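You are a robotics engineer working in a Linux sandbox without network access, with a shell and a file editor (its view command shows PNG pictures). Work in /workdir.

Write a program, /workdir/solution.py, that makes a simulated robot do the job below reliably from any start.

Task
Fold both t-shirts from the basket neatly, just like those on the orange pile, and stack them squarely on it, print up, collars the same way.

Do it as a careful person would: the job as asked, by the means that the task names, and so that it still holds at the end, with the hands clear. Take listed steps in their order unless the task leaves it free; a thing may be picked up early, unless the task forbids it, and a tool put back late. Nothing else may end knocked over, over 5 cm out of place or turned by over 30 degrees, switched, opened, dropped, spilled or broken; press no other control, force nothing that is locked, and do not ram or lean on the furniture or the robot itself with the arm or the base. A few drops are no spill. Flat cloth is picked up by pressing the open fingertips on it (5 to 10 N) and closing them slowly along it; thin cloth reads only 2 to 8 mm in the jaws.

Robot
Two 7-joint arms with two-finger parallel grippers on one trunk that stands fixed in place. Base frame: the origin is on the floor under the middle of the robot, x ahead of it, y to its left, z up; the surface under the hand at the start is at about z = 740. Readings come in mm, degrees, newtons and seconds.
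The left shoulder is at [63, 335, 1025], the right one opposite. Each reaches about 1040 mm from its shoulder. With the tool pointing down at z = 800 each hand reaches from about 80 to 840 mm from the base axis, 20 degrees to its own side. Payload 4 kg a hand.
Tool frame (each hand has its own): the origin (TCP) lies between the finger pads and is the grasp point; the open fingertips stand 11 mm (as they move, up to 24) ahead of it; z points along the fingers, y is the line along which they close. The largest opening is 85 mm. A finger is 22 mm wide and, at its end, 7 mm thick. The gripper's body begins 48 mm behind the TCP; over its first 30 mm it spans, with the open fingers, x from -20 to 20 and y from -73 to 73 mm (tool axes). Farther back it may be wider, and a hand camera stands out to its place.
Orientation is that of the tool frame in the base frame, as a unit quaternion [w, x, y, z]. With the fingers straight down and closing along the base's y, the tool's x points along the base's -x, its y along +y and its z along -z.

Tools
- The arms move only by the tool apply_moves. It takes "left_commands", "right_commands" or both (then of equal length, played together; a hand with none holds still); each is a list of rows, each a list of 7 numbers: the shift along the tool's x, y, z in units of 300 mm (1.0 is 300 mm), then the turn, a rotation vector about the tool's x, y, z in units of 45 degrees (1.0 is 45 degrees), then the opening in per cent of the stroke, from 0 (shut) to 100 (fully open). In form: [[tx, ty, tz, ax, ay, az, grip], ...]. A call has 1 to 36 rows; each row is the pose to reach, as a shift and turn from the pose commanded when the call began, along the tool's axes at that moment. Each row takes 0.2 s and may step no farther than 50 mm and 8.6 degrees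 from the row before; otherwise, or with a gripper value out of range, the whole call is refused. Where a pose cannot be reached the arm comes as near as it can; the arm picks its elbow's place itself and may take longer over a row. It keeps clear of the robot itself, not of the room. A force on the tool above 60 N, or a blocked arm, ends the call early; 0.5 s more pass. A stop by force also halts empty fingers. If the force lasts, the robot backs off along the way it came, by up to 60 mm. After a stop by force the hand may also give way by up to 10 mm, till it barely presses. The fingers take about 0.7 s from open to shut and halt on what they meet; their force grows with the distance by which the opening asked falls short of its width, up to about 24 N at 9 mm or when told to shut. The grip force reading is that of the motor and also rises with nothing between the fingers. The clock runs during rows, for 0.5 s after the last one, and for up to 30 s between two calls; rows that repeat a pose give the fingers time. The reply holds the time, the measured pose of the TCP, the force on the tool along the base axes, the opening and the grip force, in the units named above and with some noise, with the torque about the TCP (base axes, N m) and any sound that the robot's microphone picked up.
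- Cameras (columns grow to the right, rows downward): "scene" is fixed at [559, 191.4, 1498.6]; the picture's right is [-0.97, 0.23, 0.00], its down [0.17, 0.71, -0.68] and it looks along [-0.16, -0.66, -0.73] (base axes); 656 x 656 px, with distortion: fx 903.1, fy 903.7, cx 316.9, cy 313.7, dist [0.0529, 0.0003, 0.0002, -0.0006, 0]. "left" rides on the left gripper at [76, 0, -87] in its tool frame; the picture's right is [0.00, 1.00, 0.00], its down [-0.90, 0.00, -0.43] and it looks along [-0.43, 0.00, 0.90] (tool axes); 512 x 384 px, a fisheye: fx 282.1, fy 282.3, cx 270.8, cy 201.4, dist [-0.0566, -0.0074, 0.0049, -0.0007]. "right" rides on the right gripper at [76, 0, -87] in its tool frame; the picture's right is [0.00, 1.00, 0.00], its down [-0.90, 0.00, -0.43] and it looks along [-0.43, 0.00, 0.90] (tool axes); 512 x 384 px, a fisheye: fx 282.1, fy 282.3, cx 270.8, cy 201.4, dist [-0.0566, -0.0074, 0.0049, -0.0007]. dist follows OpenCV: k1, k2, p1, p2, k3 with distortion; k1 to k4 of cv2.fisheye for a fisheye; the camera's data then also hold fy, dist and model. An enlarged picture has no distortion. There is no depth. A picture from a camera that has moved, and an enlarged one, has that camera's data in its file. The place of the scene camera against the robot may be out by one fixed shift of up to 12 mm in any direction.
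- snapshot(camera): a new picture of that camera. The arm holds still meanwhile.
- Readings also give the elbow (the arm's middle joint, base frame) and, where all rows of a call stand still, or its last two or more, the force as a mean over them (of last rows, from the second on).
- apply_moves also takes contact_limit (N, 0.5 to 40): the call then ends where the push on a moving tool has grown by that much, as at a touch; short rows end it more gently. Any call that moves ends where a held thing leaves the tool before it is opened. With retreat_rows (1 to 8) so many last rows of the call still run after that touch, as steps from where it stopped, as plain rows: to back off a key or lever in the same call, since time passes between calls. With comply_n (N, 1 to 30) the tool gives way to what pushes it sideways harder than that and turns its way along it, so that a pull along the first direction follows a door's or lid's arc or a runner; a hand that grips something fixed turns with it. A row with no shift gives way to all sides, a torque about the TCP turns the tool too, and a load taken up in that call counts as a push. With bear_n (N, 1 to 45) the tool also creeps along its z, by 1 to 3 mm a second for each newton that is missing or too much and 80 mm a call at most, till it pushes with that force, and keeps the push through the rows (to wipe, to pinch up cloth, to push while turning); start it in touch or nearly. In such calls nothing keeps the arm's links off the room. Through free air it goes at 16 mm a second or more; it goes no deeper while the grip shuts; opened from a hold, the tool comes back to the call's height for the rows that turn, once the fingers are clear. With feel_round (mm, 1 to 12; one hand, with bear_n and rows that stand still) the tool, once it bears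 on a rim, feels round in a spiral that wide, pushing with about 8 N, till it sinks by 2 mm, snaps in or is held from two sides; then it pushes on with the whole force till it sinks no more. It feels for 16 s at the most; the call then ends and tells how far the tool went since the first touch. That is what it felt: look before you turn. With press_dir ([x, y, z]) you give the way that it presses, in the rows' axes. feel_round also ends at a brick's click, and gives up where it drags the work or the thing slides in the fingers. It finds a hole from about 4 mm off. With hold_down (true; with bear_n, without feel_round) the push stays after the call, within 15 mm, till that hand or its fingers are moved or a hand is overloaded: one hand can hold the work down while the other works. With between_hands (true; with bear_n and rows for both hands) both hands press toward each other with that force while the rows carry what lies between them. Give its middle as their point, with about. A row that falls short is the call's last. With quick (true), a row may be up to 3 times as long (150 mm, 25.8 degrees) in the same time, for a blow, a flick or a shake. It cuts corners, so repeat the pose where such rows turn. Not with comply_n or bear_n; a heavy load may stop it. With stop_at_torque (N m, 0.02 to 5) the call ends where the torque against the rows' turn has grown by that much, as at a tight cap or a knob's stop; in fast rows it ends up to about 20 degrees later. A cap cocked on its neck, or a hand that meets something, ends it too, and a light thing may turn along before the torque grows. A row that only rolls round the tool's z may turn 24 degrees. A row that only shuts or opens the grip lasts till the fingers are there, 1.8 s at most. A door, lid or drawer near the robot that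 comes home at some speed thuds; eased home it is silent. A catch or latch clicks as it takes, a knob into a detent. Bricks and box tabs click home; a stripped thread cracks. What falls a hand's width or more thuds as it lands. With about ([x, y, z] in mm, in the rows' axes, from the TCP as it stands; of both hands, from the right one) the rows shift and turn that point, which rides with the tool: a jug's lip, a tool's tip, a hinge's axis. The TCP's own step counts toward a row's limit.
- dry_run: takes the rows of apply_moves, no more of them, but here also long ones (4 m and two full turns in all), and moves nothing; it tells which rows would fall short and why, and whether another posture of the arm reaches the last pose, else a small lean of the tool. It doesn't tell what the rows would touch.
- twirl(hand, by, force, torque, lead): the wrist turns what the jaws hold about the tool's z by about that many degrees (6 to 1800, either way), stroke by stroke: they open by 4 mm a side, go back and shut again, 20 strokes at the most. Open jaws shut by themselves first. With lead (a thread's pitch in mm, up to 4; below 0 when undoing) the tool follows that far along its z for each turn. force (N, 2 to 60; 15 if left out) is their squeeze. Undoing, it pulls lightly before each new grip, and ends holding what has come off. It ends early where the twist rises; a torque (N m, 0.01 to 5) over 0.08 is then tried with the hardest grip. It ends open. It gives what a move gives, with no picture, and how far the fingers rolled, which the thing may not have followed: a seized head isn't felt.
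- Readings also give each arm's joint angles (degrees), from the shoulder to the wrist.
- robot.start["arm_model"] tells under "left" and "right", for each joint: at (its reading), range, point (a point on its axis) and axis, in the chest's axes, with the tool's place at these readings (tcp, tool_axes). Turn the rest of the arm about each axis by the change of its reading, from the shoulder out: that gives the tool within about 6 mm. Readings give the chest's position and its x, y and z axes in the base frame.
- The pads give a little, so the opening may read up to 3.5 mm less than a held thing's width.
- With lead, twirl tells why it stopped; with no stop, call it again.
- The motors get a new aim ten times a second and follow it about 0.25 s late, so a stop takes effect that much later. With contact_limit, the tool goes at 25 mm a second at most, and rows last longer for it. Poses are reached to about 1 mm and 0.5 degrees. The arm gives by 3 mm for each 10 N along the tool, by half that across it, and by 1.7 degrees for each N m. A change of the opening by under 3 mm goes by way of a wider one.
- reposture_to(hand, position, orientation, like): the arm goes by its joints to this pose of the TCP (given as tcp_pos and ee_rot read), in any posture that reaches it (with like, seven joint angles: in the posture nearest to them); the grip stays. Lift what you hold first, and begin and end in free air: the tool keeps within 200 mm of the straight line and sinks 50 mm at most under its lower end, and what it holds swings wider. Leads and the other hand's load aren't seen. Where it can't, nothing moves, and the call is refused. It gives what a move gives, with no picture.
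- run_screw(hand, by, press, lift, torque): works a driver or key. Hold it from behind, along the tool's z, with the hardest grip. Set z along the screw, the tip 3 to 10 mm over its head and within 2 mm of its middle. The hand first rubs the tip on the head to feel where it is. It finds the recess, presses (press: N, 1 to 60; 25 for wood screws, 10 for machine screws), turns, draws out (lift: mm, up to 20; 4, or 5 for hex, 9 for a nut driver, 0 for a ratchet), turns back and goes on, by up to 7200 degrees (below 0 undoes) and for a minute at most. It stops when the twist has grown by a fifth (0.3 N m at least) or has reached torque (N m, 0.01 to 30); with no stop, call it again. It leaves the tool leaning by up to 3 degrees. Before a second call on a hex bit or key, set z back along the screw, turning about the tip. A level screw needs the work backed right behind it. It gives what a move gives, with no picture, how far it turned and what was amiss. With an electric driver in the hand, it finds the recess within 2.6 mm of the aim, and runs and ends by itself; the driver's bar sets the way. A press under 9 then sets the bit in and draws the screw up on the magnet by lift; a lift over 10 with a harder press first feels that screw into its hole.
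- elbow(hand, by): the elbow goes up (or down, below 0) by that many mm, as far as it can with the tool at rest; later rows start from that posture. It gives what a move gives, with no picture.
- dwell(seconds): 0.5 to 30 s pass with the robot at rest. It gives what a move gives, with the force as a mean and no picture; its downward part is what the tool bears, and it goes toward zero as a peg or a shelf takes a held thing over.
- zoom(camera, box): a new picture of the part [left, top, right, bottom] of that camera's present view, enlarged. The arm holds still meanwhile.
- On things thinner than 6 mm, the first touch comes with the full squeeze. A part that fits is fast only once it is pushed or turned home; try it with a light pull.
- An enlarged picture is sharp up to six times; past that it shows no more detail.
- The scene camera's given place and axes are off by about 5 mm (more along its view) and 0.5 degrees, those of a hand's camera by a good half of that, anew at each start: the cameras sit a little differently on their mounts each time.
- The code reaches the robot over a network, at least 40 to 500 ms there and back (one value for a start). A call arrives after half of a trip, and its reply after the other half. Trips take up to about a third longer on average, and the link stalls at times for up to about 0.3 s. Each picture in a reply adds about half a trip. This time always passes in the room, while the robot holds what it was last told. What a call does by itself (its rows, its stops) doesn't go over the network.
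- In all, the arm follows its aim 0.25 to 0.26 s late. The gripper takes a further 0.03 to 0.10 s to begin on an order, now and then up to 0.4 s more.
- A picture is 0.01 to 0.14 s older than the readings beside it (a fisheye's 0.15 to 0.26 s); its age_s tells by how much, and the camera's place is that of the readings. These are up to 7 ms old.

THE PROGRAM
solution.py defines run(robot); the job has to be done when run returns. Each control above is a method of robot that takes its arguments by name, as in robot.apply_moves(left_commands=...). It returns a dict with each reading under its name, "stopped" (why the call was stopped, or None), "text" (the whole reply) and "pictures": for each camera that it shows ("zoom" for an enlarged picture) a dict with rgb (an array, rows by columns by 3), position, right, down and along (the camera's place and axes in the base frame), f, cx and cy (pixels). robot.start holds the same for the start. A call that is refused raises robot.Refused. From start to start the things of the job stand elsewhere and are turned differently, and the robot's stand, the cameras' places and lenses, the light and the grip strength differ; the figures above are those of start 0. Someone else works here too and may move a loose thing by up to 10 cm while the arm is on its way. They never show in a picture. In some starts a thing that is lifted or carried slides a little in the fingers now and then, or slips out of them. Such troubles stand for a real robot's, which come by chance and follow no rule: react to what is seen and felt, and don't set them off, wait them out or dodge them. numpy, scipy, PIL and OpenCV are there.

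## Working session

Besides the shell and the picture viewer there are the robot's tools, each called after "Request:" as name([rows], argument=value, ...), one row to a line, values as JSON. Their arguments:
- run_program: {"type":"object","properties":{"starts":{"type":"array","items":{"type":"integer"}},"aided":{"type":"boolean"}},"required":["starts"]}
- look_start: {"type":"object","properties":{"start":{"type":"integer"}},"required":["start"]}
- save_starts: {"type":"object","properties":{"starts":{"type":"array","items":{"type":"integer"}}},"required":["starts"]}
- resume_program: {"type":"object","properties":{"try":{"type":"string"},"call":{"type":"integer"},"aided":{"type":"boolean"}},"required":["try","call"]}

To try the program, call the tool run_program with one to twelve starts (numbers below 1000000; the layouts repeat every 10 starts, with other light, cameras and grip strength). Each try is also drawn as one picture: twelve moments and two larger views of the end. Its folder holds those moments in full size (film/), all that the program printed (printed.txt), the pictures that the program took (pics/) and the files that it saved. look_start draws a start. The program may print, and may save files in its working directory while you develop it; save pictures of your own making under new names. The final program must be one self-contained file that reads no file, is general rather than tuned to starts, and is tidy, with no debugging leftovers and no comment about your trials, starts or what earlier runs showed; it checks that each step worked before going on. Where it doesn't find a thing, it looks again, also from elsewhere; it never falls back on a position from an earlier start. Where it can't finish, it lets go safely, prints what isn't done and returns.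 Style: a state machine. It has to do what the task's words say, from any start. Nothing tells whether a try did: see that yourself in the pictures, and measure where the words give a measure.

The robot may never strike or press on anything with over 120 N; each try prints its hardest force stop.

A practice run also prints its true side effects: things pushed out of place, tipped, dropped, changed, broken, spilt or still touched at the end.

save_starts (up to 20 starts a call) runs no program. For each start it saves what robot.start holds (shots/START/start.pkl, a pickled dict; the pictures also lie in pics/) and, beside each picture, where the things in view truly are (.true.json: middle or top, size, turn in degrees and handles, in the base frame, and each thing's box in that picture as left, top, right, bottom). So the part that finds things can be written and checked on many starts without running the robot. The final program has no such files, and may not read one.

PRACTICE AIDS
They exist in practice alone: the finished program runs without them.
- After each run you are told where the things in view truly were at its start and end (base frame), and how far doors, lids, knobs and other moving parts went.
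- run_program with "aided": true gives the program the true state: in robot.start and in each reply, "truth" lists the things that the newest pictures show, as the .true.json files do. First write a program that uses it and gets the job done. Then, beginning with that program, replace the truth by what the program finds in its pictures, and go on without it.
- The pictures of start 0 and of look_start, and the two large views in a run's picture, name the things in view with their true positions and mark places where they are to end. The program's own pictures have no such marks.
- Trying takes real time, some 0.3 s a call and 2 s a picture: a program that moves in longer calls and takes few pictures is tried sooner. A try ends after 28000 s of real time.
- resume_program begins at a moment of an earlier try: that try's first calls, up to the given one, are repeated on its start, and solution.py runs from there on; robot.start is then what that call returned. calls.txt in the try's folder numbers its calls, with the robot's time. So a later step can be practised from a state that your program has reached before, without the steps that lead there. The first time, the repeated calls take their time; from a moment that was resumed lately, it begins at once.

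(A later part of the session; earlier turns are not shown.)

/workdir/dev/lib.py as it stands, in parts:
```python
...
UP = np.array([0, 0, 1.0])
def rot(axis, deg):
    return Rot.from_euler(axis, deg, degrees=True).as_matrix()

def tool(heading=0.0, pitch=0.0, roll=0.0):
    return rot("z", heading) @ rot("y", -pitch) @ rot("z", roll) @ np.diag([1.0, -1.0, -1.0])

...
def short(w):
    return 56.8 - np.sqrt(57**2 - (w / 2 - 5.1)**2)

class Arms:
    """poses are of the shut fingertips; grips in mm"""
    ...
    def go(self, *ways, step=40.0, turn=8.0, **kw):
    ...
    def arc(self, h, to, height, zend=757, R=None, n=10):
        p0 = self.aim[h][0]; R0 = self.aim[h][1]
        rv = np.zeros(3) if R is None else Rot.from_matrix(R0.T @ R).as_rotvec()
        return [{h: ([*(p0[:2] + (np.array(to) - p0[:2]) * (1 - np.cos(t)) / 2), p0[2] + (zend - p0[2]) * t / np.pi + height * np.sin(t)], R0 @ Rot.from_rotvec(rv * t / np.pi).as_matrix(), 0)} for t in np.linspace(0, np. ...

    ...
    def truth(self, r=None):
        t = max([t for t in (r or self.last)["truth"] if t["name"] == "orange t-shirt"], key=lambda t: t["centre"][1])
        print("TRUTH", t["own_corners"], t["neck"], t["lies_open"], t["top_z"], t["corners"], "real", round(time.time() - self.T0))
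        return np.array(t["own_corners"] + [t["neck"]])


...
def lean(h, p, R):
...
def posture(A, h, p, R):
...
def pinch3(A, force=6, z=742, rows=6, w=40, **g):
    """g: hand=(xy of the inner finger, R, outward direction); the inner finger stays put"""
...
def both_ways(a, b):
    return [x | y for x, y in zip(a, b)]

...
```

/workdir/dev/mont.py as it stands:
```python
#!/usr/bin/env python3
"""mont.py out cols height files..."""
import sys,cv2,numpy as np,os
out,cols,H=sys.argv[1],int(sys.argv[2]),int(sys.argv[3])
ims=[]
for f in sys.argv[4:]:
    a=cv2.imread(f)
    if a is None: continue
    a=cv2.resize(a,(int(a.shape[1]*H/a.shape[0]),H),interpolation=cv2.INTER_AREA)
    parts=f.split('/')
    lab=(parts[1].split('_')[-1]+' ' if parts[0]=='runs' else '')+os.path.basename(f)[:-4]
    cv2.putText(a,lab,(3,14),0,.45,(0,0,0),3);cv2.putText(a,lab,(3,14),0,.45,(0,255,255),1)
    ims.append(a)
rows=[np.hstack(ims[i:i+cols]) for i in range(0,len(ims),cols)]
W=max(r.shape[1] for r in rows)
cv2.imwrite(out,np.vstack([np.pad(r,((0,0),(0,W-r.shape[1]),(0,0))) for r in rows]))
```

Request:
resume_program(try="007_start5", call=45, aided=true)

```text
start 5: the program ran to its end; ended at 198 s after 50 calls; force stops 0; side effects: none; picture: runs/011_start5/film.png
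truly, at the start (base frame, mm): orange t-shirt middle [571.0, -463.0, 770.0], its own corners (two of the hem, then the upper outer ends) [[553.0, -455.0, 745.0], [587.0, -514.0, 745.0], [609.0, -550.0, 749.0], [505.0, -390.0, 745.0]], the middle of its top edge [571.0, -578.0, 745.0], 24% lying open; orange t-shirt middle [332.0, -470.0, 766.0], its own corners (two of the hem, then the upper outer ends) [[383.0, -464.0, 749.0], [364.0, -472.0, 746.0], [294.0, -413.0, 745.0], [416.0, -549.0, 745.0]], the middle of its top edge [284.0, -515.0, 746.0], 23% lying open; shirt basket middle [456.0, -479.0, 765.0], turned -90.0 degrees; folded orange t-shirt middle [407.0, 216.0, 771.0], turned -70.0 degrees; folded orange t-shirt middle [416.0, 225.0, 750.0], turned -72.0 degrees
truly, at the end (base frame, mm): orange t-shirt middle [571.0, -463.0, 770.0], its own corners (two of the hem, then the upper outer ends) [[553.0, -455.0, 745.0], [587.0, -514.0, 745.0], [609.0, -550.0, 749.0], [505.0, -390.0, 745.0]], the middle of its top edge [571.0, -578.0, 745.0], 24% lying open; orange t-shirt middle [407.0, 223.0, 801.0], its own corners (two of the hem, then the upper outer ends) [[518.0, 285.0, 791.0], [537.0, 193.0, 788.0], [435.0, 227.0, 791.0], [340.0, 252.0, 799.0]], the middle of its top edge [463.0, 252.0, 812.0], 23% lying open; folded orange t-shirt middle [407.0, 216.0, 771.0], turned -70.0 degrees; shirt basket middle [456.0, -479.0, 765.0], turned -90.0 degrees; folded orange t-shirt middle [416.0, 225.0, 750.0], turned -72.0 degrees
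 -80.1, 750.6] err [-1.9, 0.9, -0.7] o 3.3 F [-0.1, -0.4, 0.0]
16 rows 3.9s/28   | l tip [776.4, -81.1, 762.4] err [0.4, -0.1, -1.6] o 3.3 F [-0.3, 0.2, -0.4]
5 rows 1.5s/10   | l tip [760.2, -72.0, 856.9] err [-0.8, 2.0, -1.5] o 20.4 F [-0.2, -0.1, -0.4]
posture left [ 34.8   9.8   0.   78.9  10.4  76.6 -35.9] [37.2, 9.8, 3.2, 78.8, 9.8, 76.7, -35.0] 5.4/7 [ 0.2 -0.1 -0.4] None
posture right [ 19.1   2.9   0.   86.8   6.1  73.3 -20. ] [13.0, 3.2, -6.5, 86.3, 6.6, 73.7, -20.2] 2.1/1 [0.1 0.3 0.5] None
1 rows 1.3s/2   | l tip [480.3, 110.1, 1129.6] err [0.3, 0.1, -0.4] o 85.3 F [-0.6, 0.4, 0.8] | r tip [480.2, -219.9, 1130.2] err [0.2, 0.1, 0.2] o 84.7 F [0.2, 0.0, -0.7]
TRUTH [[806.0, -45.0, 761.0], [815.0, -113.0, 759.0], [726.0, -77.0, 745.0], [641.0, -28.0, 752.0]] [765.0, -75.0, 756.0] 0.26 813.0 [[609.0, 1.0, 759.0], [621.0, -159.0, 763.0], [822.0, -160.0, 752.0], [815.0, 10.0, 742.0]] real 260
posture right [-2.9 12.8  0.  96.2 -0.  71.1  2.9] [-2.1, 12.6, 1.6, 96.3, -0.6, 70.9, 3.6] 2.2/1 [ 0.1 -0.3  0.2] None
posture left [38.7 56.9  0.  46.8  3.9 71.6 50.3] [37.9, 57.0, -1.6, 46.4, 5.3, 72.0, 49.7] 5.1/3 [-0.1 -0.2 -0.1] None
2 rows 0.9s/2   | l tip [607.1, -80.4, 772.7] err [-1.5, 0.6, 3.7] o 56.2 F [0.4, 0.1, 0.3]
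1 rows 0.8s/4   | l tip [608.2, -80.4, 766.2] err [-0.4, 0.6, 2.2] o 56.2 F [-0.2, -0.6, -0.9]
3 rows 1.2s/6   | l tip [609.0, -81.3, 741.8] err [0.3, -0.3, 0.8] o 56.9 F [0.1, 0.2, 3.5]
9 rows 2.3s/19   | l tip [636.6, -81.7, 751.8] err [0.6, -0.7, -0.1] o 4.0 F [-0.3, 0.0, 1.9]
20 rows 4.6s/67   | l tip [526.3, 255.8, 994.9] err [1.9, -3.1, -2.1] o 3.8 F [0.0, 0.4, 0.1]
TRUTH [[522.0, 272.0, 786.0], [542.0, 197.0, 770.0], [524.0, 260.0, 885.0], [508.0, 305.0, 966.0]] [562.0, 283.0, 855.0] 0.1 1024.0 [[464.0, 302.0, 979.0], [499.0, 180.0, 788.0], [611.0, 259.0, 875.0], [573.0, 319.0, 874.0]] real 365
12 rows 3.0s/58   | l tip [332.2, 191.0, 801.1] err [-1.5, 1.7, 3.1] o 3.8 F [0.1, -0.1, 0.5]
5 rows 1.6s/22   | l tip [331.6, 190.2, 900.2] err [-2.1, 0.9, 0.2] o 19.6 F [0.2, 0.0, -1.2]
posture left [ 36.5  -4.2   0.  112.1   9.1  66.8 -59.7] [32.3, -4.0, -3.8, 111.7, 8.8, 67.0, -59.1] 5.9/7 [ 0.  -0.4  0.2] None
1 rows 1.3s/3   | l tip [330.0, 189.5, 1020.1] err [-0.0, -0.5, 0.1] o 85.2 F [-0.8, 0.3, 0.2]
TRUTH [[518.0, 285.0, 791.0], [537.0, 193.0, 788.0], [435.0, 227.0, 791.0], [340.0, 252.0, 799.0]] [463.0, 252.0, 812.0] 0.23 865.0 [[299.0, 265.0, 808.0], [357.0, 120.0, 797.0], [537.0, 193.0, 788.0], [504.0, 332.0, 779.0]] real 458
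```

```bash
cd /workdir; dev/mont.py view/a.png 3 500 $(ls runs/011_start5/pics/*.png | tail -n 5); grep zoom runs/011_start5/calls.txt | tail -4; grep TRUTH runs/011_start5/printed.txt
```

```text
45 89.7 s zoom
69 140.7 s zoom
81 168.5 s zoom
94 197.4 s zoom
TRUTH [[807.0, -44.0, 762.0], [815.0, -110.0, 757.0], [498.0, -119.0, 760.0], [541.0, -50.0, 762.0]] [396.0, -79.0, 742.0] 0.5 787.0 [[399.0, -1.0, 745.0], [403.0, -160.0, 745.0], [823.0, -158.0, 753.0], [815.0, 10.0, 742.0]] real 183
TRUTH [[806.0, -45.0, 761.0], [815.0, -113.0, 759.0], [726.0, -77.0, 745.0], [641.0, -28.0, 752.0]] [765.0, -75.0, 756.0] 0.26 813.0 [[609.0, 1.0, 759.0], [621.0, -159.0, 763.0], [822.0, -160.0, 752.0], [815.0, 10.0, 742.0]] real 260
TRUTH [[522.0, 272.0, 786.0], [542.0, 197.0, 770.0], [524.0, 260.0, 885.0], [508.0, 305.0, 966.0]] [562.0, 283.0, 855.0] 0.1 1024.0 [[464.0, 302.0, 979.0], [499.0, 180.0, 788.0], [611.0, 259.0, 875.0], [573.0, 319.0, 874.0]] real 365
TRUTH [[518.0, 285.0, 791.0], [537.0, 193.0, 788.0], [435.0, 227.0, 791.0], [340.0, 252.0, 799.0]] [463.0, 252.0, 812.0] 0.23 865.0 [[299.0, 265.0, 808.0], [357.0, 120.0, 797.0], [537.0, 193.0, 788.0], [504.0, 332.0, 779.0]] real 458
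```

View /workdir/view/a.png

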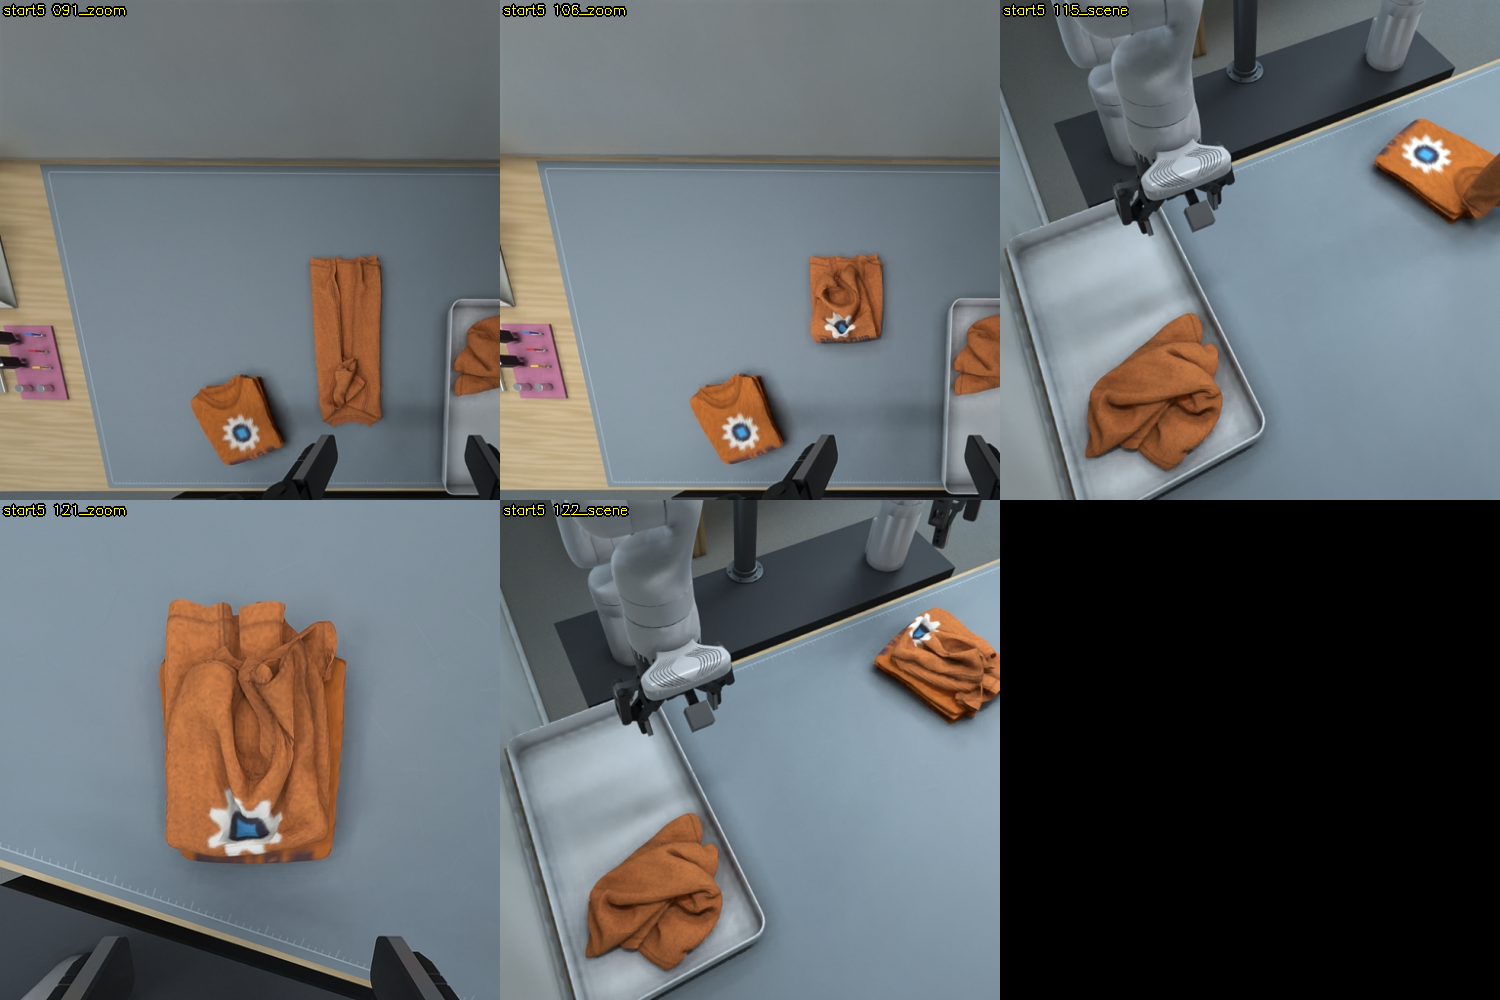

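```bash
cd /workdir; cat >> dev/lib.py <<'EOF'

def close_look(A, h, x, y, hd=0, z=1010):
    posture(A, h, [x, y, z], lean(h, [x, y, z], tool(hd, 12)))
    A.go({h: (None, None, 85)})
    return A.truth(A.robot.zoom(camera=h, box=[130, 0, 410, 280]))

def scoop(A, pitch=58, w=56, depth=28, z=741.5, **g):
    """g: hand=(edge point, heading)"""
    def at(h, o, s, zz):
        xy, hd = g[h]
        R = tool(hd, pitch, 90 if h == "left" else -90)
        n = R[:, 1] * np.sign(R[2, 1]); f = rot("z", hd)[:, 0]
        return (np.array([*xy, zz]) + s * f + n * (o / 2 + 7) + short(o) * R[:, 2], R, o)
    for h in g:
        posture(A, h, *at(h, w, -25, 810)[:2])
    A.go({h: at(h, w, -25, 760) for h in g}, dict(rows=1))
    r = A.go({h: at(h, w, -22, z) for h in g} | dict(rows=2))
    zz = {h: z + .15 * (r[h + "_ft_force"][2] - 2) for h in g}
    A.go({h: at(h, w, depth, zz[h]) for h in g} | dict(rows=5))
    A.robot.snapshot(camera="left")
    A.go(*[{h: at(h, o, depth, zz[h] + 1) for h in g} for o in np.linspace(w, 0, 7)[1:]], {h: at(h, 0, depth, zz[h] + 3) for h in g}, {h: at(h, 0, depth, zz[h] + 10) for h in g})
    A.robot.snapshot(camera="left")

EOF
cat > dev/e8.py <<'EOF'
def run(robot):
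    A = Arms(robot)
    yc = -80
    pinch3(A, w=46, left=((436, yc + 64), rot("x", -15) @ tool(0, 0, 90), (-1, 0)), right=((436, yc - 64), rot("x", 15) @ tool(0, 0, -90), (-1, 0)))
    A.go(*both_ways(A.arc("left", (780, yc + 70), 125, 764, rot("x", -15) @ tool(0, 22, 90), n=16), A.arc("right", (780, yc - 62), 125, 764, rot("x", 15) @ tool(0, 22, -90), n=16)))
    P = dict(A.aim)
    A.go(*[{h: (p + d, R, 20) for h, (p, R, g) in P.items()} for d in ([3, 0, 0], [8, 0, 0], [22, 0, -2], [36, 0, 0])], {h: (p + [36, 0, 80], rot("y", -10) @ R, 20) for h, (p, R, g) in P.items()})
    posture(A, "right", [550, -350, 1000], tool(0, 0))
    close_look(A, "left", 620, yc)
    scoop(A, left=((618, yc + 78), -45), right=((618, yc - 72), 45))
    a = np.array([np.cos(.35), np.sin(.35), 0]); l = np.cross(UP, a); c = np.array([407, 216, 782.])
    hw = np.linalg.norm(A.aim["left"][0] - A.aim["right"][0]) / 2 + 2
    def two(p, hd, pitch, spread):
        l = rot("z", hd)[:, 1]
        return dict(left=(p + hw * l, tool(hd - spread, pitch, 90), 0), right=(p - hw * l, tool(hd + spread, pitch, -90), 0))
    A.go(two(np.array([700, yc, 900]), 0, 45, 45), two(np.array([700, 0, 1020]), 10, 40, 45), two(c + 125 * a + 215 * UP, 20, 40, 50), dict(rows=2))
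    A.truth(robot.snapshot(camera="scene"))
    A.go(two(c + 105 * a + 185 * UP, 20, 40, 55), two(c + 10 * a + 125 * UP, 20, 45, 70), two(c - 60 * a + 50 * UP, 20, 55, 85), two(c - 84 * a + 14 * UP, 20, 58, 88), step=30)
    P = dict(A.aim)
    A.go(*[{h: (p - R[:, 2] * [d, d, 0] + dz * UP, R, 30) for h, (p, R, g) in P.items()} for d, dz in ((-2, 6), (0, 12), (20, 13), (45, 14), (60, 90))])
    posture(A, "right", [450, -250, 1000], tool(0, 0))
    close_look(A, "left", 330, 190, 20)
    robot.snapshot(camera="scene")
EOF
cat dev/lib.py dev/e8.py > solution.py
```

```text
(no output)
```

Request:
resume_program(try="011_start5", call=69, aided=true)

```text
start 5: the program ran to its end; ended at 218 s after 30 calls; force stops 0; side effects: none; picture: runs/012_start5/film.png
truly, at the start (base frame, mm): orange t-shirt middle [571.0, -463.0, 770.0], its own corners (two of the hem, then the upper outer ends) [[553.0, -455.0, 745.0], [587.0, -514.0, 745.0], [609.0, -550.0, 749.0], [505.0, -390.0, 745.0]], the middle of its top edge [571.0, -578.0, 745.0], 24% lying open; orange t-shirt middle [332.0, -470.0, 766.0], its own corners (two of the hem, then the upper outer ends) [[383.0, -464.0, 749.0], [364.0, -472.0, 746.0], [294.0, -413.0, 745.0], [416.0, -549.0, 745.0]], the middle of its top edge [284.0, -515.0, 746.0], 23% lying open; shirt basket middle [456.0, -479.0, 765.0], turned -90.0 degrees; folded orange t-shirt middle [407.0, 216.0, 771.0], turned -70.0 degrees; folded orange t-shirt middle [416.0, 225.0, 750.0], turned -72.0 degrees
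truly, at the end (base frame, mm): orange t-shirt middle [571.0, -463.0, 770.0], its own corners (two of the hem, then the upper outer ends) [[553.0, -455.0, 745.0], [587.0, -514.0, 745.0], [609.0, -550.0, 749.0], [505.0, -390.0, 745.0]], the middle of its top edge [571.0, -578.0, 745.0], 24% lying open; orange t-shirt middle [455.0, 234.0, 791.0], its own corners (two of the hem, then the upper outer ends) [[510.0, 314.0, 764.0], [550.0, 182.0, 748.0], [530.0, 224.0, 777.0], [450.0, 308.0, 792.0]], the middle of its top edge [529.0, 273.0, 746.0], 28% lying open; folded orange t-shirt middle [407.0, 216.0, 771.0], turned -70.0 degrees; folded orange t-shirt middle [416.0, 225.0, 750.0], turned -72.0 degrees; shirt basket middle [456.0, -479.0, 765.0], turned -90.0 degrees
0, 4.0, 768.0], [644.0, 15.0, 756.0]] real 143
posture left [  20.1   45.8    0.   119.9 -149.8   45.3   81.6] [22.3, 45.4, 3.3, 119.9, -148.0, 46.0, 78.6] 8.7/9 [-0.   0.1  0.8] None
posture right [  -3.8   45.     0.   124.1 -125.1   51.3   79.5] [-4.1, 45.2, 0.0, 124.0, -124.7, 51.6, 79.7] 7.0/8 [ 0.3  0.5 -0.3] None
3 rows 1.2s/1   | l tip [616.8, -0.6, 789.1] err [0.6, -0.4, 1.9] o 56.1 F [1.4, -0.2, 1.6] | r tip [614.9, -155.4, 786.7] err [-1.3, -1.6, -0.6] o 56.7 F [-0.1, 0.7, -0.7]
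2 rows 0.9s/1   | l tip [617.9, -1.5, 769.2] err [-0.4, 0.8, 0.5] o 56.1 F [0.4, -0.5, 0.3] | r tip [619.2, -151.9, 768.2] err [0.9, -0.2, -0.5] o 56.7 F [0.0, 0.0, 1.1]
5 rows 1.6s/6   | l tip [654.6, -38.0, 767.6] err [0.9, -0.4, -0.9] o 56.1 F [-0.3, 0.1, 2.2] | r tip [655.1, -115.0, 769.7] err [1.4, 1.3, 1.1] o 56.7 F [0.8, -0.1, 0.6]
8 rows 2.3s/24   | l tip [640.3, -23.5, 757.5] err [-0.1, 0.9, 0.4] o 4.4 F [0.0, -1.7, 0.4] | r tip [640.1, -129.1, 756.8] err [-0.3, 0.5, -0.4] o 3.6 F [0.0, 1.7, 0.2]
18 rows 4.9s/57   | l tip [505.6, 309.6, 993.5] err [-0.1, -0.7, -3.5] o 3.8 F [-0.2, -2.7, 0.5] | r tip [545.5, 208.7, 998.0] err [2.4, 1.3, 1.0] o 3.3 F [-1.8, 2.8, -0.7]
TRUTH [[523.0, 316.0, 800.0], [575.0, 190.0, 801.0], [557.0, 227.0, 818.0], [518.0, 338.0, 876.0]] [569.0, 282.0, 799.0] 0.11 1008.0 [[492.0, 346.0, 803.0], [573.0, 161.0, 812.0], [640.0, 180.0, 831.0], [555.0, 369.0, 809.0]] real 255
12 rows 2.3s/25   | l tip [370.8, 259.8, 875.9] err [61.4, 21.2, 79.9] o 3.8 F [0.1, -1.7, 0.1] | r tip [402.1, 157.5, 870.7] err [55.3, 21.7, 74.7] o 3.3 F [-0.1, 1.0, -0.9] left hand out of reach, approached as far as the arm can: row 8 (row 8: joint 4 at its end (1 is at the shoulder); short by 10.0 mm and 1.0 degrees)
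6 rows 1.9s/21   | l tip [343.5, 300.1, 969.7] err [-2.6, 2.3, 3.7] o 29.8 F [-0.5, 0.1, 0.3] | r tip [405.5, 107.4, 960.6] err [-2.8, -4.6, -0.1] o 30.3 F [0.4, 0.0, 0.4]
posture right [ 11.6  13.8   0.   94.9  -0.   71.4 -11.6] [12.6, 13.6, 1.7, 95.0, -0.5, 71.2, -10.7] 3.7/4 [-0.1 -0.4 -0.5] None
posture left [ 38.6  -4.5   0.  114.7  11.4  64.  -63.1] [33.6, -4.4, -4.2, 114.3, 10.8, 64.2, -62.0] 9.9/10 [-0.2  0.1  1. ] None
1 rows 1.3s/2   | l tip [329.7, 190.1, 1010.4] err [-0.3, 0.1, 0.4] o 84.9 F [-0.3, -0.2, -0.1]
TRUTH [[510.0, 314.0, 764.0], [550.0, 182.0, 748.0], [530.0, 224.0, 777.0], [450.0, 308.0, 792.0]] [529.0, 273.0, 746.0] 0.28 831.0 [[328.0, 285.0, 792.0], [385.0, 138.0, 814.0], [566.0, 136.0, 757.0], [521.0, 355.0, 762.0]] real 319
```

```bash
cd /workdir; dev/mont.py view/a.png 3 450 $(ls runs/012_start5/pics/*.png | tail -n 6); grep zoom runs/012_start5/calls.txt | tail -3; grep TRUTH runs/012_start5/printed.txt
```

```text
69 140.7 s zoom
82 172.6 s zoom
98 218.3 s zoom
TRUTH [[828.0, -49.0, 754.0], [834.0, -107.0, 752.0], [749.0, -84.0, 745.0], [733.0, 8.0, 751.0]] [853.0, -66.0, 751.0] 0.26 777.0 [[643.0, -149.0, 748.0], [846.0, -150.0, 772.0], [850.0, 4.0, 768.0], [644.0, 15.0, 756.0]] real 143
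TRUTH [[523.0, 316.0, 800.0], [575.0, 190.0, 801.0], [557.0, 227.0, 818.0], [518.0, 338.0, 876.0]] [569.0, 282.0, 799.0] 0.11 1008.0 [[492.0, 346.0, 803.0], [573.0, 161.0, 812.0], [640.0, 180.0, 831.0], [555.0, 369.0, 809.0]] real 255
TRUTH [[510.0, 314.0, 764.0], [550.0, 182.0, 748.0], [530.0, 224.0, 777.0], [450.0, 308.0, 792.0]] [529.0, 273.0, 746.0] 0.28 831.0 [[328.0, 285.0, 792.0], [385.0, 138.0, 814.0], [566.0, 136.0, 757.0], [521.0, 355.0, 762.0]] real 319
```

View /workdir/view/a.png

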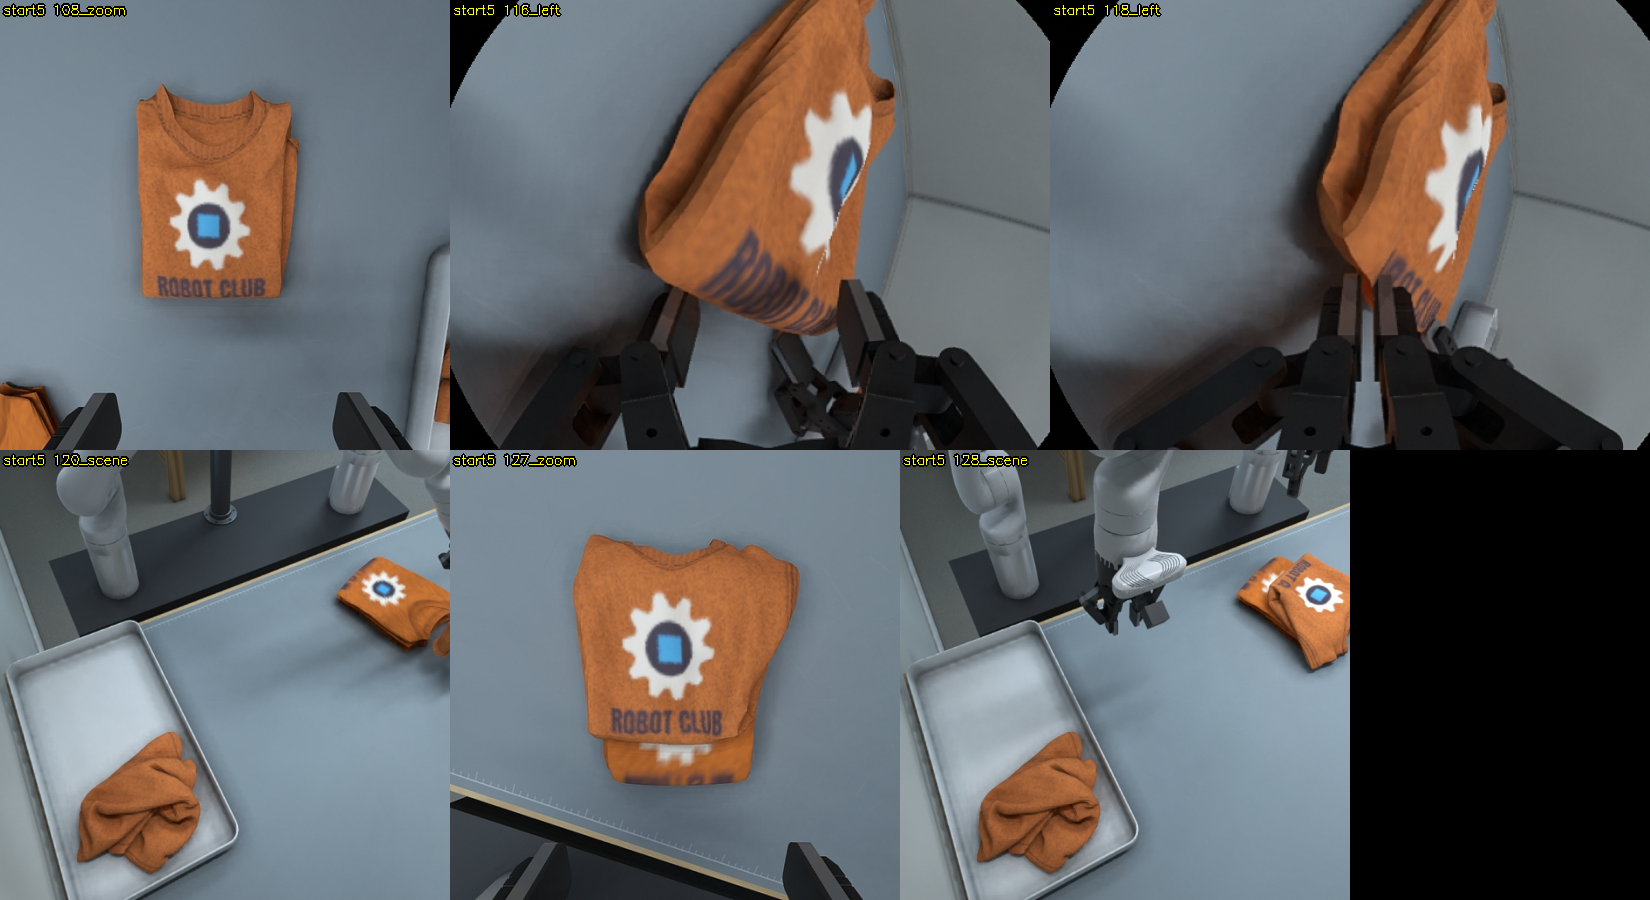

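```bash
cd /workdir; ls dev runs; cat dev/lib.py
```

```text
dev:
base.py
cam.py
clr.py
e1.py
e2.py
e3.py
e4.py
e5.py
e6.py
e7.py
e8.py
kin.py
lay.py
lib.py
mont.py
ov.py

runs:
002_start1
003_start0
004_start0
004_start5
005_start5
006_start5
007_start5
008_start5
009_start5
010_start5
011_start5
012_start5
import time
import numpy as np
import cv2
from scipy.spatial.transform import Rotation as Rot

HANDS = ("left", "right")
TIP = 24.0
UP = np.array([0, 0, 1.0])

def rot(axis, deg):
    return Rot.from_euler(axis, deg, degrees=True).as_matrix()

def tool(heading=0.0, pitch=0.0, roll=0.0):
    return rot("z", heading) @ rot("y", -pitch) @ rot("z", roll) @ np.diag([1.0, -1.0, -1.0])

def quat(R):
    x, y, z, w = Rot.from_matrix(R).as_quat()
    return [float(w), float(x), float(y), float(z)]

def short(w):
    return 56.8 - np.sqrt(57**2 - (w / 2 - 5.1)**2)

class Arms:
    """poses are of the shut fingertips; grips in mm"""
    def __init__(self, robot):
        self.robot = robot
        self.last = robot.start
        self.aim = {}
        self.T0 = time.time()
        for h in HANDS:
            o = robot.start[h + "_opening"]
            self.aim[h] = (*self.measured(h), 0.0 if o < 25 else min(o, 85.0))

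    def measured(self, h):
        w, x, y, z = self.last[h + "_ee_rot"]
        R = Rot.from_quat([x, y, z, w]).as_matrix()
        return np.array(self.last[h + "_tcp_pos"], float) + TIP * R[:, 2], R

    def play(self, paths, **kw):
        n = max(len(p) for p in paths.values())
        for a in range(0, n, 36):
            args = {}
            for h, path in paths.items():
                p0, R0, _ = self.aim[h]
                rows = [[*(R0.T @ (p - TIP * R[:, 2] - p0 + TIP * R0[:, 2]) / 300), *(Rot.from_matrix(R0.T @ R).as_rotvec(degrees=True) / 45), min(100, g / .85)] for p, R, g in path[a:a + 36]]
                args[h + "_commands"] = np.array(rows).tolist()
            t = time.time(); t0 = self.last["time_s"]
            self.last = r = self.robot.apply_moves(**args, **kw)
            msg = ""
            for h, path in paths.items():
                p, R, g = path[a:a + 36][-1]
                pm, Rm = self.measured(h)
                F = np.array(r[h + "_ft_force"])
                msg += " | %s tip %s err %s o %.1f F %s" % (h[0], pm.round(1).tolist(), (pm - p).round(1).tolist(), r[h + "_opening"], F.tolist())
                if np.linalg.norm(F) > 3:
                    pm = pm - .15 * F - .15 * Rm[:, 2] * (F @ Rm[:, 2])
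                rv = Rot.from_matrix(R.T @ Rm).as_rotvec()
                chunk = [self.aim[h]] + path[a:a + 36]
                slow = np.linalg.norm(chunk[-1][0] - chunk[-2][0]) < 15 and np.abs(chunk[-1][1] - chunk[-2][1]).max() < .03
                lost = r["stopped"] or "bear_n" in kw or "short by" in r["text"] or np.linalg.norm(pm - p) > 20
                k = kr = 1.0 if lost else .6 if slow and np.linalg.norm(F) < 3 else 0.0
                self.aim[h] = (p + k * (pm - p), R @ Rot.from_rotvec(kr * rv).as_matrix(), g)
            print("%d rows %.1fs/%.0f" % (len(rows), r["time_s"] - t0, time.time() - t), r["stopped"] or "", msg, *[l for l in r["text"].split("\n") if not l.startswith(("left_", "right_", "chest", "time_s")) and "allow a turn" not in l])
            if r["stopped"]:
                break
        return self.last

    def go(self, *ways, step=40.0, turn=8.0, **kw):
        hands = [h for h in HANDS if any(h in w for w in ways)]
        cur = {h: self.aim[h] for h in hands}
        paths = {h: [] for h in hands}
        for w in ways:
            n, seg = w.get("rows", 1), {}
            for h in hands:
                p0, R0, g0 = cur[h]
                p, R, g = w.get(h, cur[h])
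                cur[h] = p, R, g = (p0 if p is None else np.array(p, float), R0 if R is None else R, g0 if g is None else g)
                rv = Rot.from_matrix(R0.T @ R).as_rotvec()
                seg[h] = (p0, R0, g0, rv)
                n = max(n, int(np.ceil(np.linalg.norm(p - p0) / step)), int(np.ceil(np.degrees(np.linalg.norm(rv)) / turn)))
            for h, (p0, R0, g0, rv) in seg.items():
                p, R, g = cur[h]
                paths[h] += [(p0 + (p - p0) * k / n, R0 @ Rot.from_rotvec(rv * k / n).as_matrix(), g0 + (g - g0) * k / n) for k in range(1, n + 1)]
        return self.play(paths, **kw)

    def fly(self, *ways):
        return self.go(*ways, step=90, turn=18, quick=True)

    def pinch(self, force=7, z=742, rows=5, **g):
        self.fly({h: ([*xy, 830], R, w) for h, (xy, R, w) in g.items()}, {h: ([*xy, 790], R, w) for h, (xy, R, w) in g.items()}, dict(rows=1))
        r = self.go({h: (np.array([*xy, z + 8]), R, w) for h, (xy, R, w) in g.items()}, {h: (np.array([*xy, z]) + short(w) * R[:, 2], R, w) for h, (xy, R, w) in g.items()} | dict(rows=2))
        zz = {h: z + .3 * (r[h + "_ft_force"][2] - force) for h in g}
        self.go({h: (np.array([*xy, zz[h]]) + short(w) * R[:, 2], R, w) for h, (xy, R, w) in g.items()},
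                {h: ([*xy, zz[h]], R, 0) for h, (xy, R, w) in g.items()} | dict(rows=rows),
                {h: ([*xy, zz[h] + 3], R, 0) for h, (xy, R, w) in g.items()} | dict(rows=2),
                {h: ([*xy, zz[h] + 12], R, 0) for h, (xy, R, w) in g.items()})

    def arc(self, h, to, height, zend=757, R=None, n=10):
        p0 = self.aim[h][0]; R0 = self.aim[h][1]
        rv = np.zeros(3) if R is None else Rot.from_matrix(R0.T @ R).as_rotvec()
        return [{h: ([*(p0[:2] + (np.array(to) - p0[:2]) * (1 - np.cos(t)) / 2), p0[2] + (zend - p0[2]) * t / np.pi + height * np.sin(t)], R0 @ Rot.from_rotvec(rv * t / np.pi).as_matrix(), 0)} for t in np.linspace(0, np.pi, n + 1)[1:]]

    def look(self, x=480, y=-100, tag=None):
        self.fly(dict(left=([x, y + 130, 1130], tool(0, 18), 85), right=([x, y - 130, 1130], tool(0, 18), 85)))
        r = self.robot.zoom(camera="right", box=[20, 0, 340, 290])
        print("joints", self.last["left_joint angles"], self.last["right_joint angles"])
        return self.truth(r)

    def truth(self, r=None):
        t = max([t for t in (r or self.last)["truth"] if t["name"] == "orange t-shirt"], key=lambda t: t["centre"][1])
        print("TRUTH", t["own_corners"], t["neck"], t["lies_open"], t["top_z"], t["corners"], "real", round(time.time() - self.T0))
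        return np.array(t["own_corners"] + [t["neck"]])


SH = dict(left=np.array([60., 330, 1025]), right=np.array([60., -330, 1025]))
UPPER, FORE, HAND = 421.0, 314.4, 333.5

def arm_shape(h, p, R):
    w = np.asarray(p, float) - HAND * R[:, 2]
    d = w - SH[h]; D = np.linalg.norm(d); d = d / D
    a = (D * D + UPPER**2 - FORE**2) / (2 * D)
    up = UP - d * d[2]; up /= np.linalg.norm(up)
    e = SH[h] + a * d + np.sqrt(max(UPPER**2 - a * a, 0)) * up
    f = (w - e) / np.linalg.norm(w - e)
    return e, w, D, np.degrees(np.arccos(np.clip(f @ R[:, 2], -1, 1)))

def lean(h, p, R):
    d = np.asarray(p, float) - SH[h]
    ax = np.cross(d, UP); ax /= np.linalg.norm(ax)
    for t in range(0, 100):
        R2 = Rot.from_rotvec(ax * t, degrees=True).as_matrix() @ R
        e, w, D, b = arm_shape(h, p, R2)
        if D < 705 and b < 106:
            return R2
    raise ValueError(p)

def posture(A, h, p, R):
    e, w, D, b = arm_shape(h, p, R)
    s = -1 if h == "left" else 1
    d = w - SH[h]; hd = np.degrees(np.arctan2(d[1], d[0]))
    M = rot("z", hd)
    u = M.T @ (e - SH[h]); f = M.T @ (w - e)
    q2 = np.degrees(np.arctan2(u[0], u[2])); q24 = np.degrees(np.arctan2(f[0], f[2])) % 360
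    a5, q6, a7 = Rot.from_matrix((M @ rot("y", q24)).T @ R @ rot("z", 180)).as_euler("ZYZ", degrees=True)
    like = [s * hd, q2, 0, q24 - q2, -s * a5, q6, -s * a7]
    t = time.time(); t0 = A.last["time_s"]
    A.last = r = A.robot.reposture_to(hand=h, position=(np.array(p) - TIP * R[:, 2]).tolist(), orientation=quat(R), like=[float(v) for v in like])
    print("posture", h, np.round(like, 1), r[h + "_joint angles"], "%.1f/%.0f" % (r["time_s"] - t0, time.time() - t), (A.measured(h)[0] - p).round(1), r["stopped"])
    A.aim[h] = (np.array(p, float), R, A.aim[h][2])

def pinch2(A, force=7, z=742, rows=2, **g):
    for h, (xy, R, w) in g.items():
        posture(A, h, [*xy, 850], R)
    A.go({h: ([*xy, 780], R, w) for h, (xy, R, w) in g.items()}, dict(rows=1))
    r = A.go({h: (np.array([*xy, z + 8]), R, w) for h, (xy, R, w) in g.items()}, {h: (np.array([*xy, z]) + short(w) * R[:, 2], R, w) for h, (xy, R, w) in g.items()} | dict(rows=2))
    zz = {h: z + .3 * (r[h + "_ft_force"][2] - force) for h in g}
    A.go({h: (np.array([*xy, zz[h]]) + short(w) * R[:, 2], R, w) for h, (xy, R, w) in g.items()},
            {h: ([*xy, zz[h]], R, 0) for h, (xy, R, w) in g.items()} | dict(rows=rows),
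            {h: ([*xy, zz[h] + 12], R, 0) for h, (xy, R, w) in g.items()})


def pinch3(A, force=6, z=742, rows=6, w=40, **g):
    """g: hand=(xy of the inner finger, R, outward direction); the inner finger stays put"""
    def at(h, o, zz):
        xy, R, out = g[h]
        c = R[:, 1] * np.sign(R[:2, 1] @ np.array(out))
        p = np.array([*xy, zz]) + short(o) * R[:, 2] + c * o / 2 * [1, 1, 0]
        p[2] += abs(c[2]) * (o / 2 + 7) + abs(R[2, 0]) * 9
        return (p, R, o)
    for h, (xy, R, out) in g.items():
        posture(A, h, at(h, w, 850)[0], R); A.go({h: at(h, w, 770)})
    A.go({h: at(h, w, 765) for h in g})
    r = A.go({h: at(h, w, z + 8) for h in g}, {h: at(h, w, z) for h in g} | dict(rows=2))
    zz = {h: z + .3 * (r[h + "_ft_force"][2] - force) for h in g}
    A.go(*[{h: at(h, o, zz[h]) for h in g} for o in np.linspace(w, 0, rows + 1)], {h: at(h, 0, zz[h] + 3) for h in g}, {h: at(h, 0, zz[h] + 10) for h in g})

def both_ways(a, b):
    return [x | y for x, y in zip(a, b)]

def let_go(A, hands, back=22):
    P = {h: A.aim[h] for h in hands}
    def d(R):
        v = -R[:, 2].copy(); v[2] *= .5
        return v / np.linalg.norm(v)
    A.go({h: (p + 2 * d(R), R, 20) for h, (p, R, g) in P.items()}, {h: (p + 6 * d(R), R, 20) for h, (p, R, g) in P.items()}, {h: (p + back * d(R), R, 20) for h, (p, R, g) in P.items()}, {h: (p + back * d(R) + 80 * UP, R, 20) for h, (p, R, g) in P.items()})

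def look2(A, x=480, y=-90):
    for h in sorted(HANDS, key=lambda h: -abs(A.aim[h][0][1] - SH[h][1])):
        posture(A, h, [x, y + (200 if h == "left" else -130), 1130], tool(0, 18))
    A.go(dict(left=(None, None, 85), right=(None, None, 85)))
    return A.truth(A.robot.zoom(camera="right", box=[20, 0, 340, 290]))


def close_look(A, h, x, y, hd=0, z=1010):
    posture(A, h, [x, y, z], lean(h, [x, y, z], tool(hd, 12)))
    A.go({h: (None, None, 85)})
    return A.truth(A.robot.zoom(camera=h, box=[130, 0, 410, 280]))

def scoop(A, pitch=58, w=56, depth=28, z=741.5, **g):
    """g: hand=(edge point, heading)"""
    def at(h, o, s, zz):
        xy, hd = g[h]
        R = tool(hd, pitch, 90 if h == "left" else -90)
        n = R[:, 1] * np.sign(R[2, 1]); f = rot("z", hd)[:, 0]
        return (np.array([*xy, zz]) + s * f + n * (o / 2 + 7) + short(o) * R[:, 2], R, o)
    for h in g:
        posture(A, h, *at(h, w, -25, 810)[:2])
    A.go({h: at(h, w, -25, 760) for h in g}, dict(rows=1))
    r = A.go({h: at(h, w, -22, z) for h in g} | dict(rows=2))
    zz = {h: z + .15 * (r[h + "_ft_force"][2] - 2) for h in g}
    A.go({h: at(h, w, depth, zz[h]) for h in g} | dict(rows=5))
    A.robot.snapshot(camera="left")
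    A.go(*[{h: at(h, o, depth, zz[h] + 1) for h in g} for o in np.linspace(w, 0, 7)[1:]], {h: at(h, 0, depth, zz[h] + 3) for h in g}, {h: at(h, 0, depth, zz[h] + 10) for h in g})
    A.robot.snapshot(camera="left")
```

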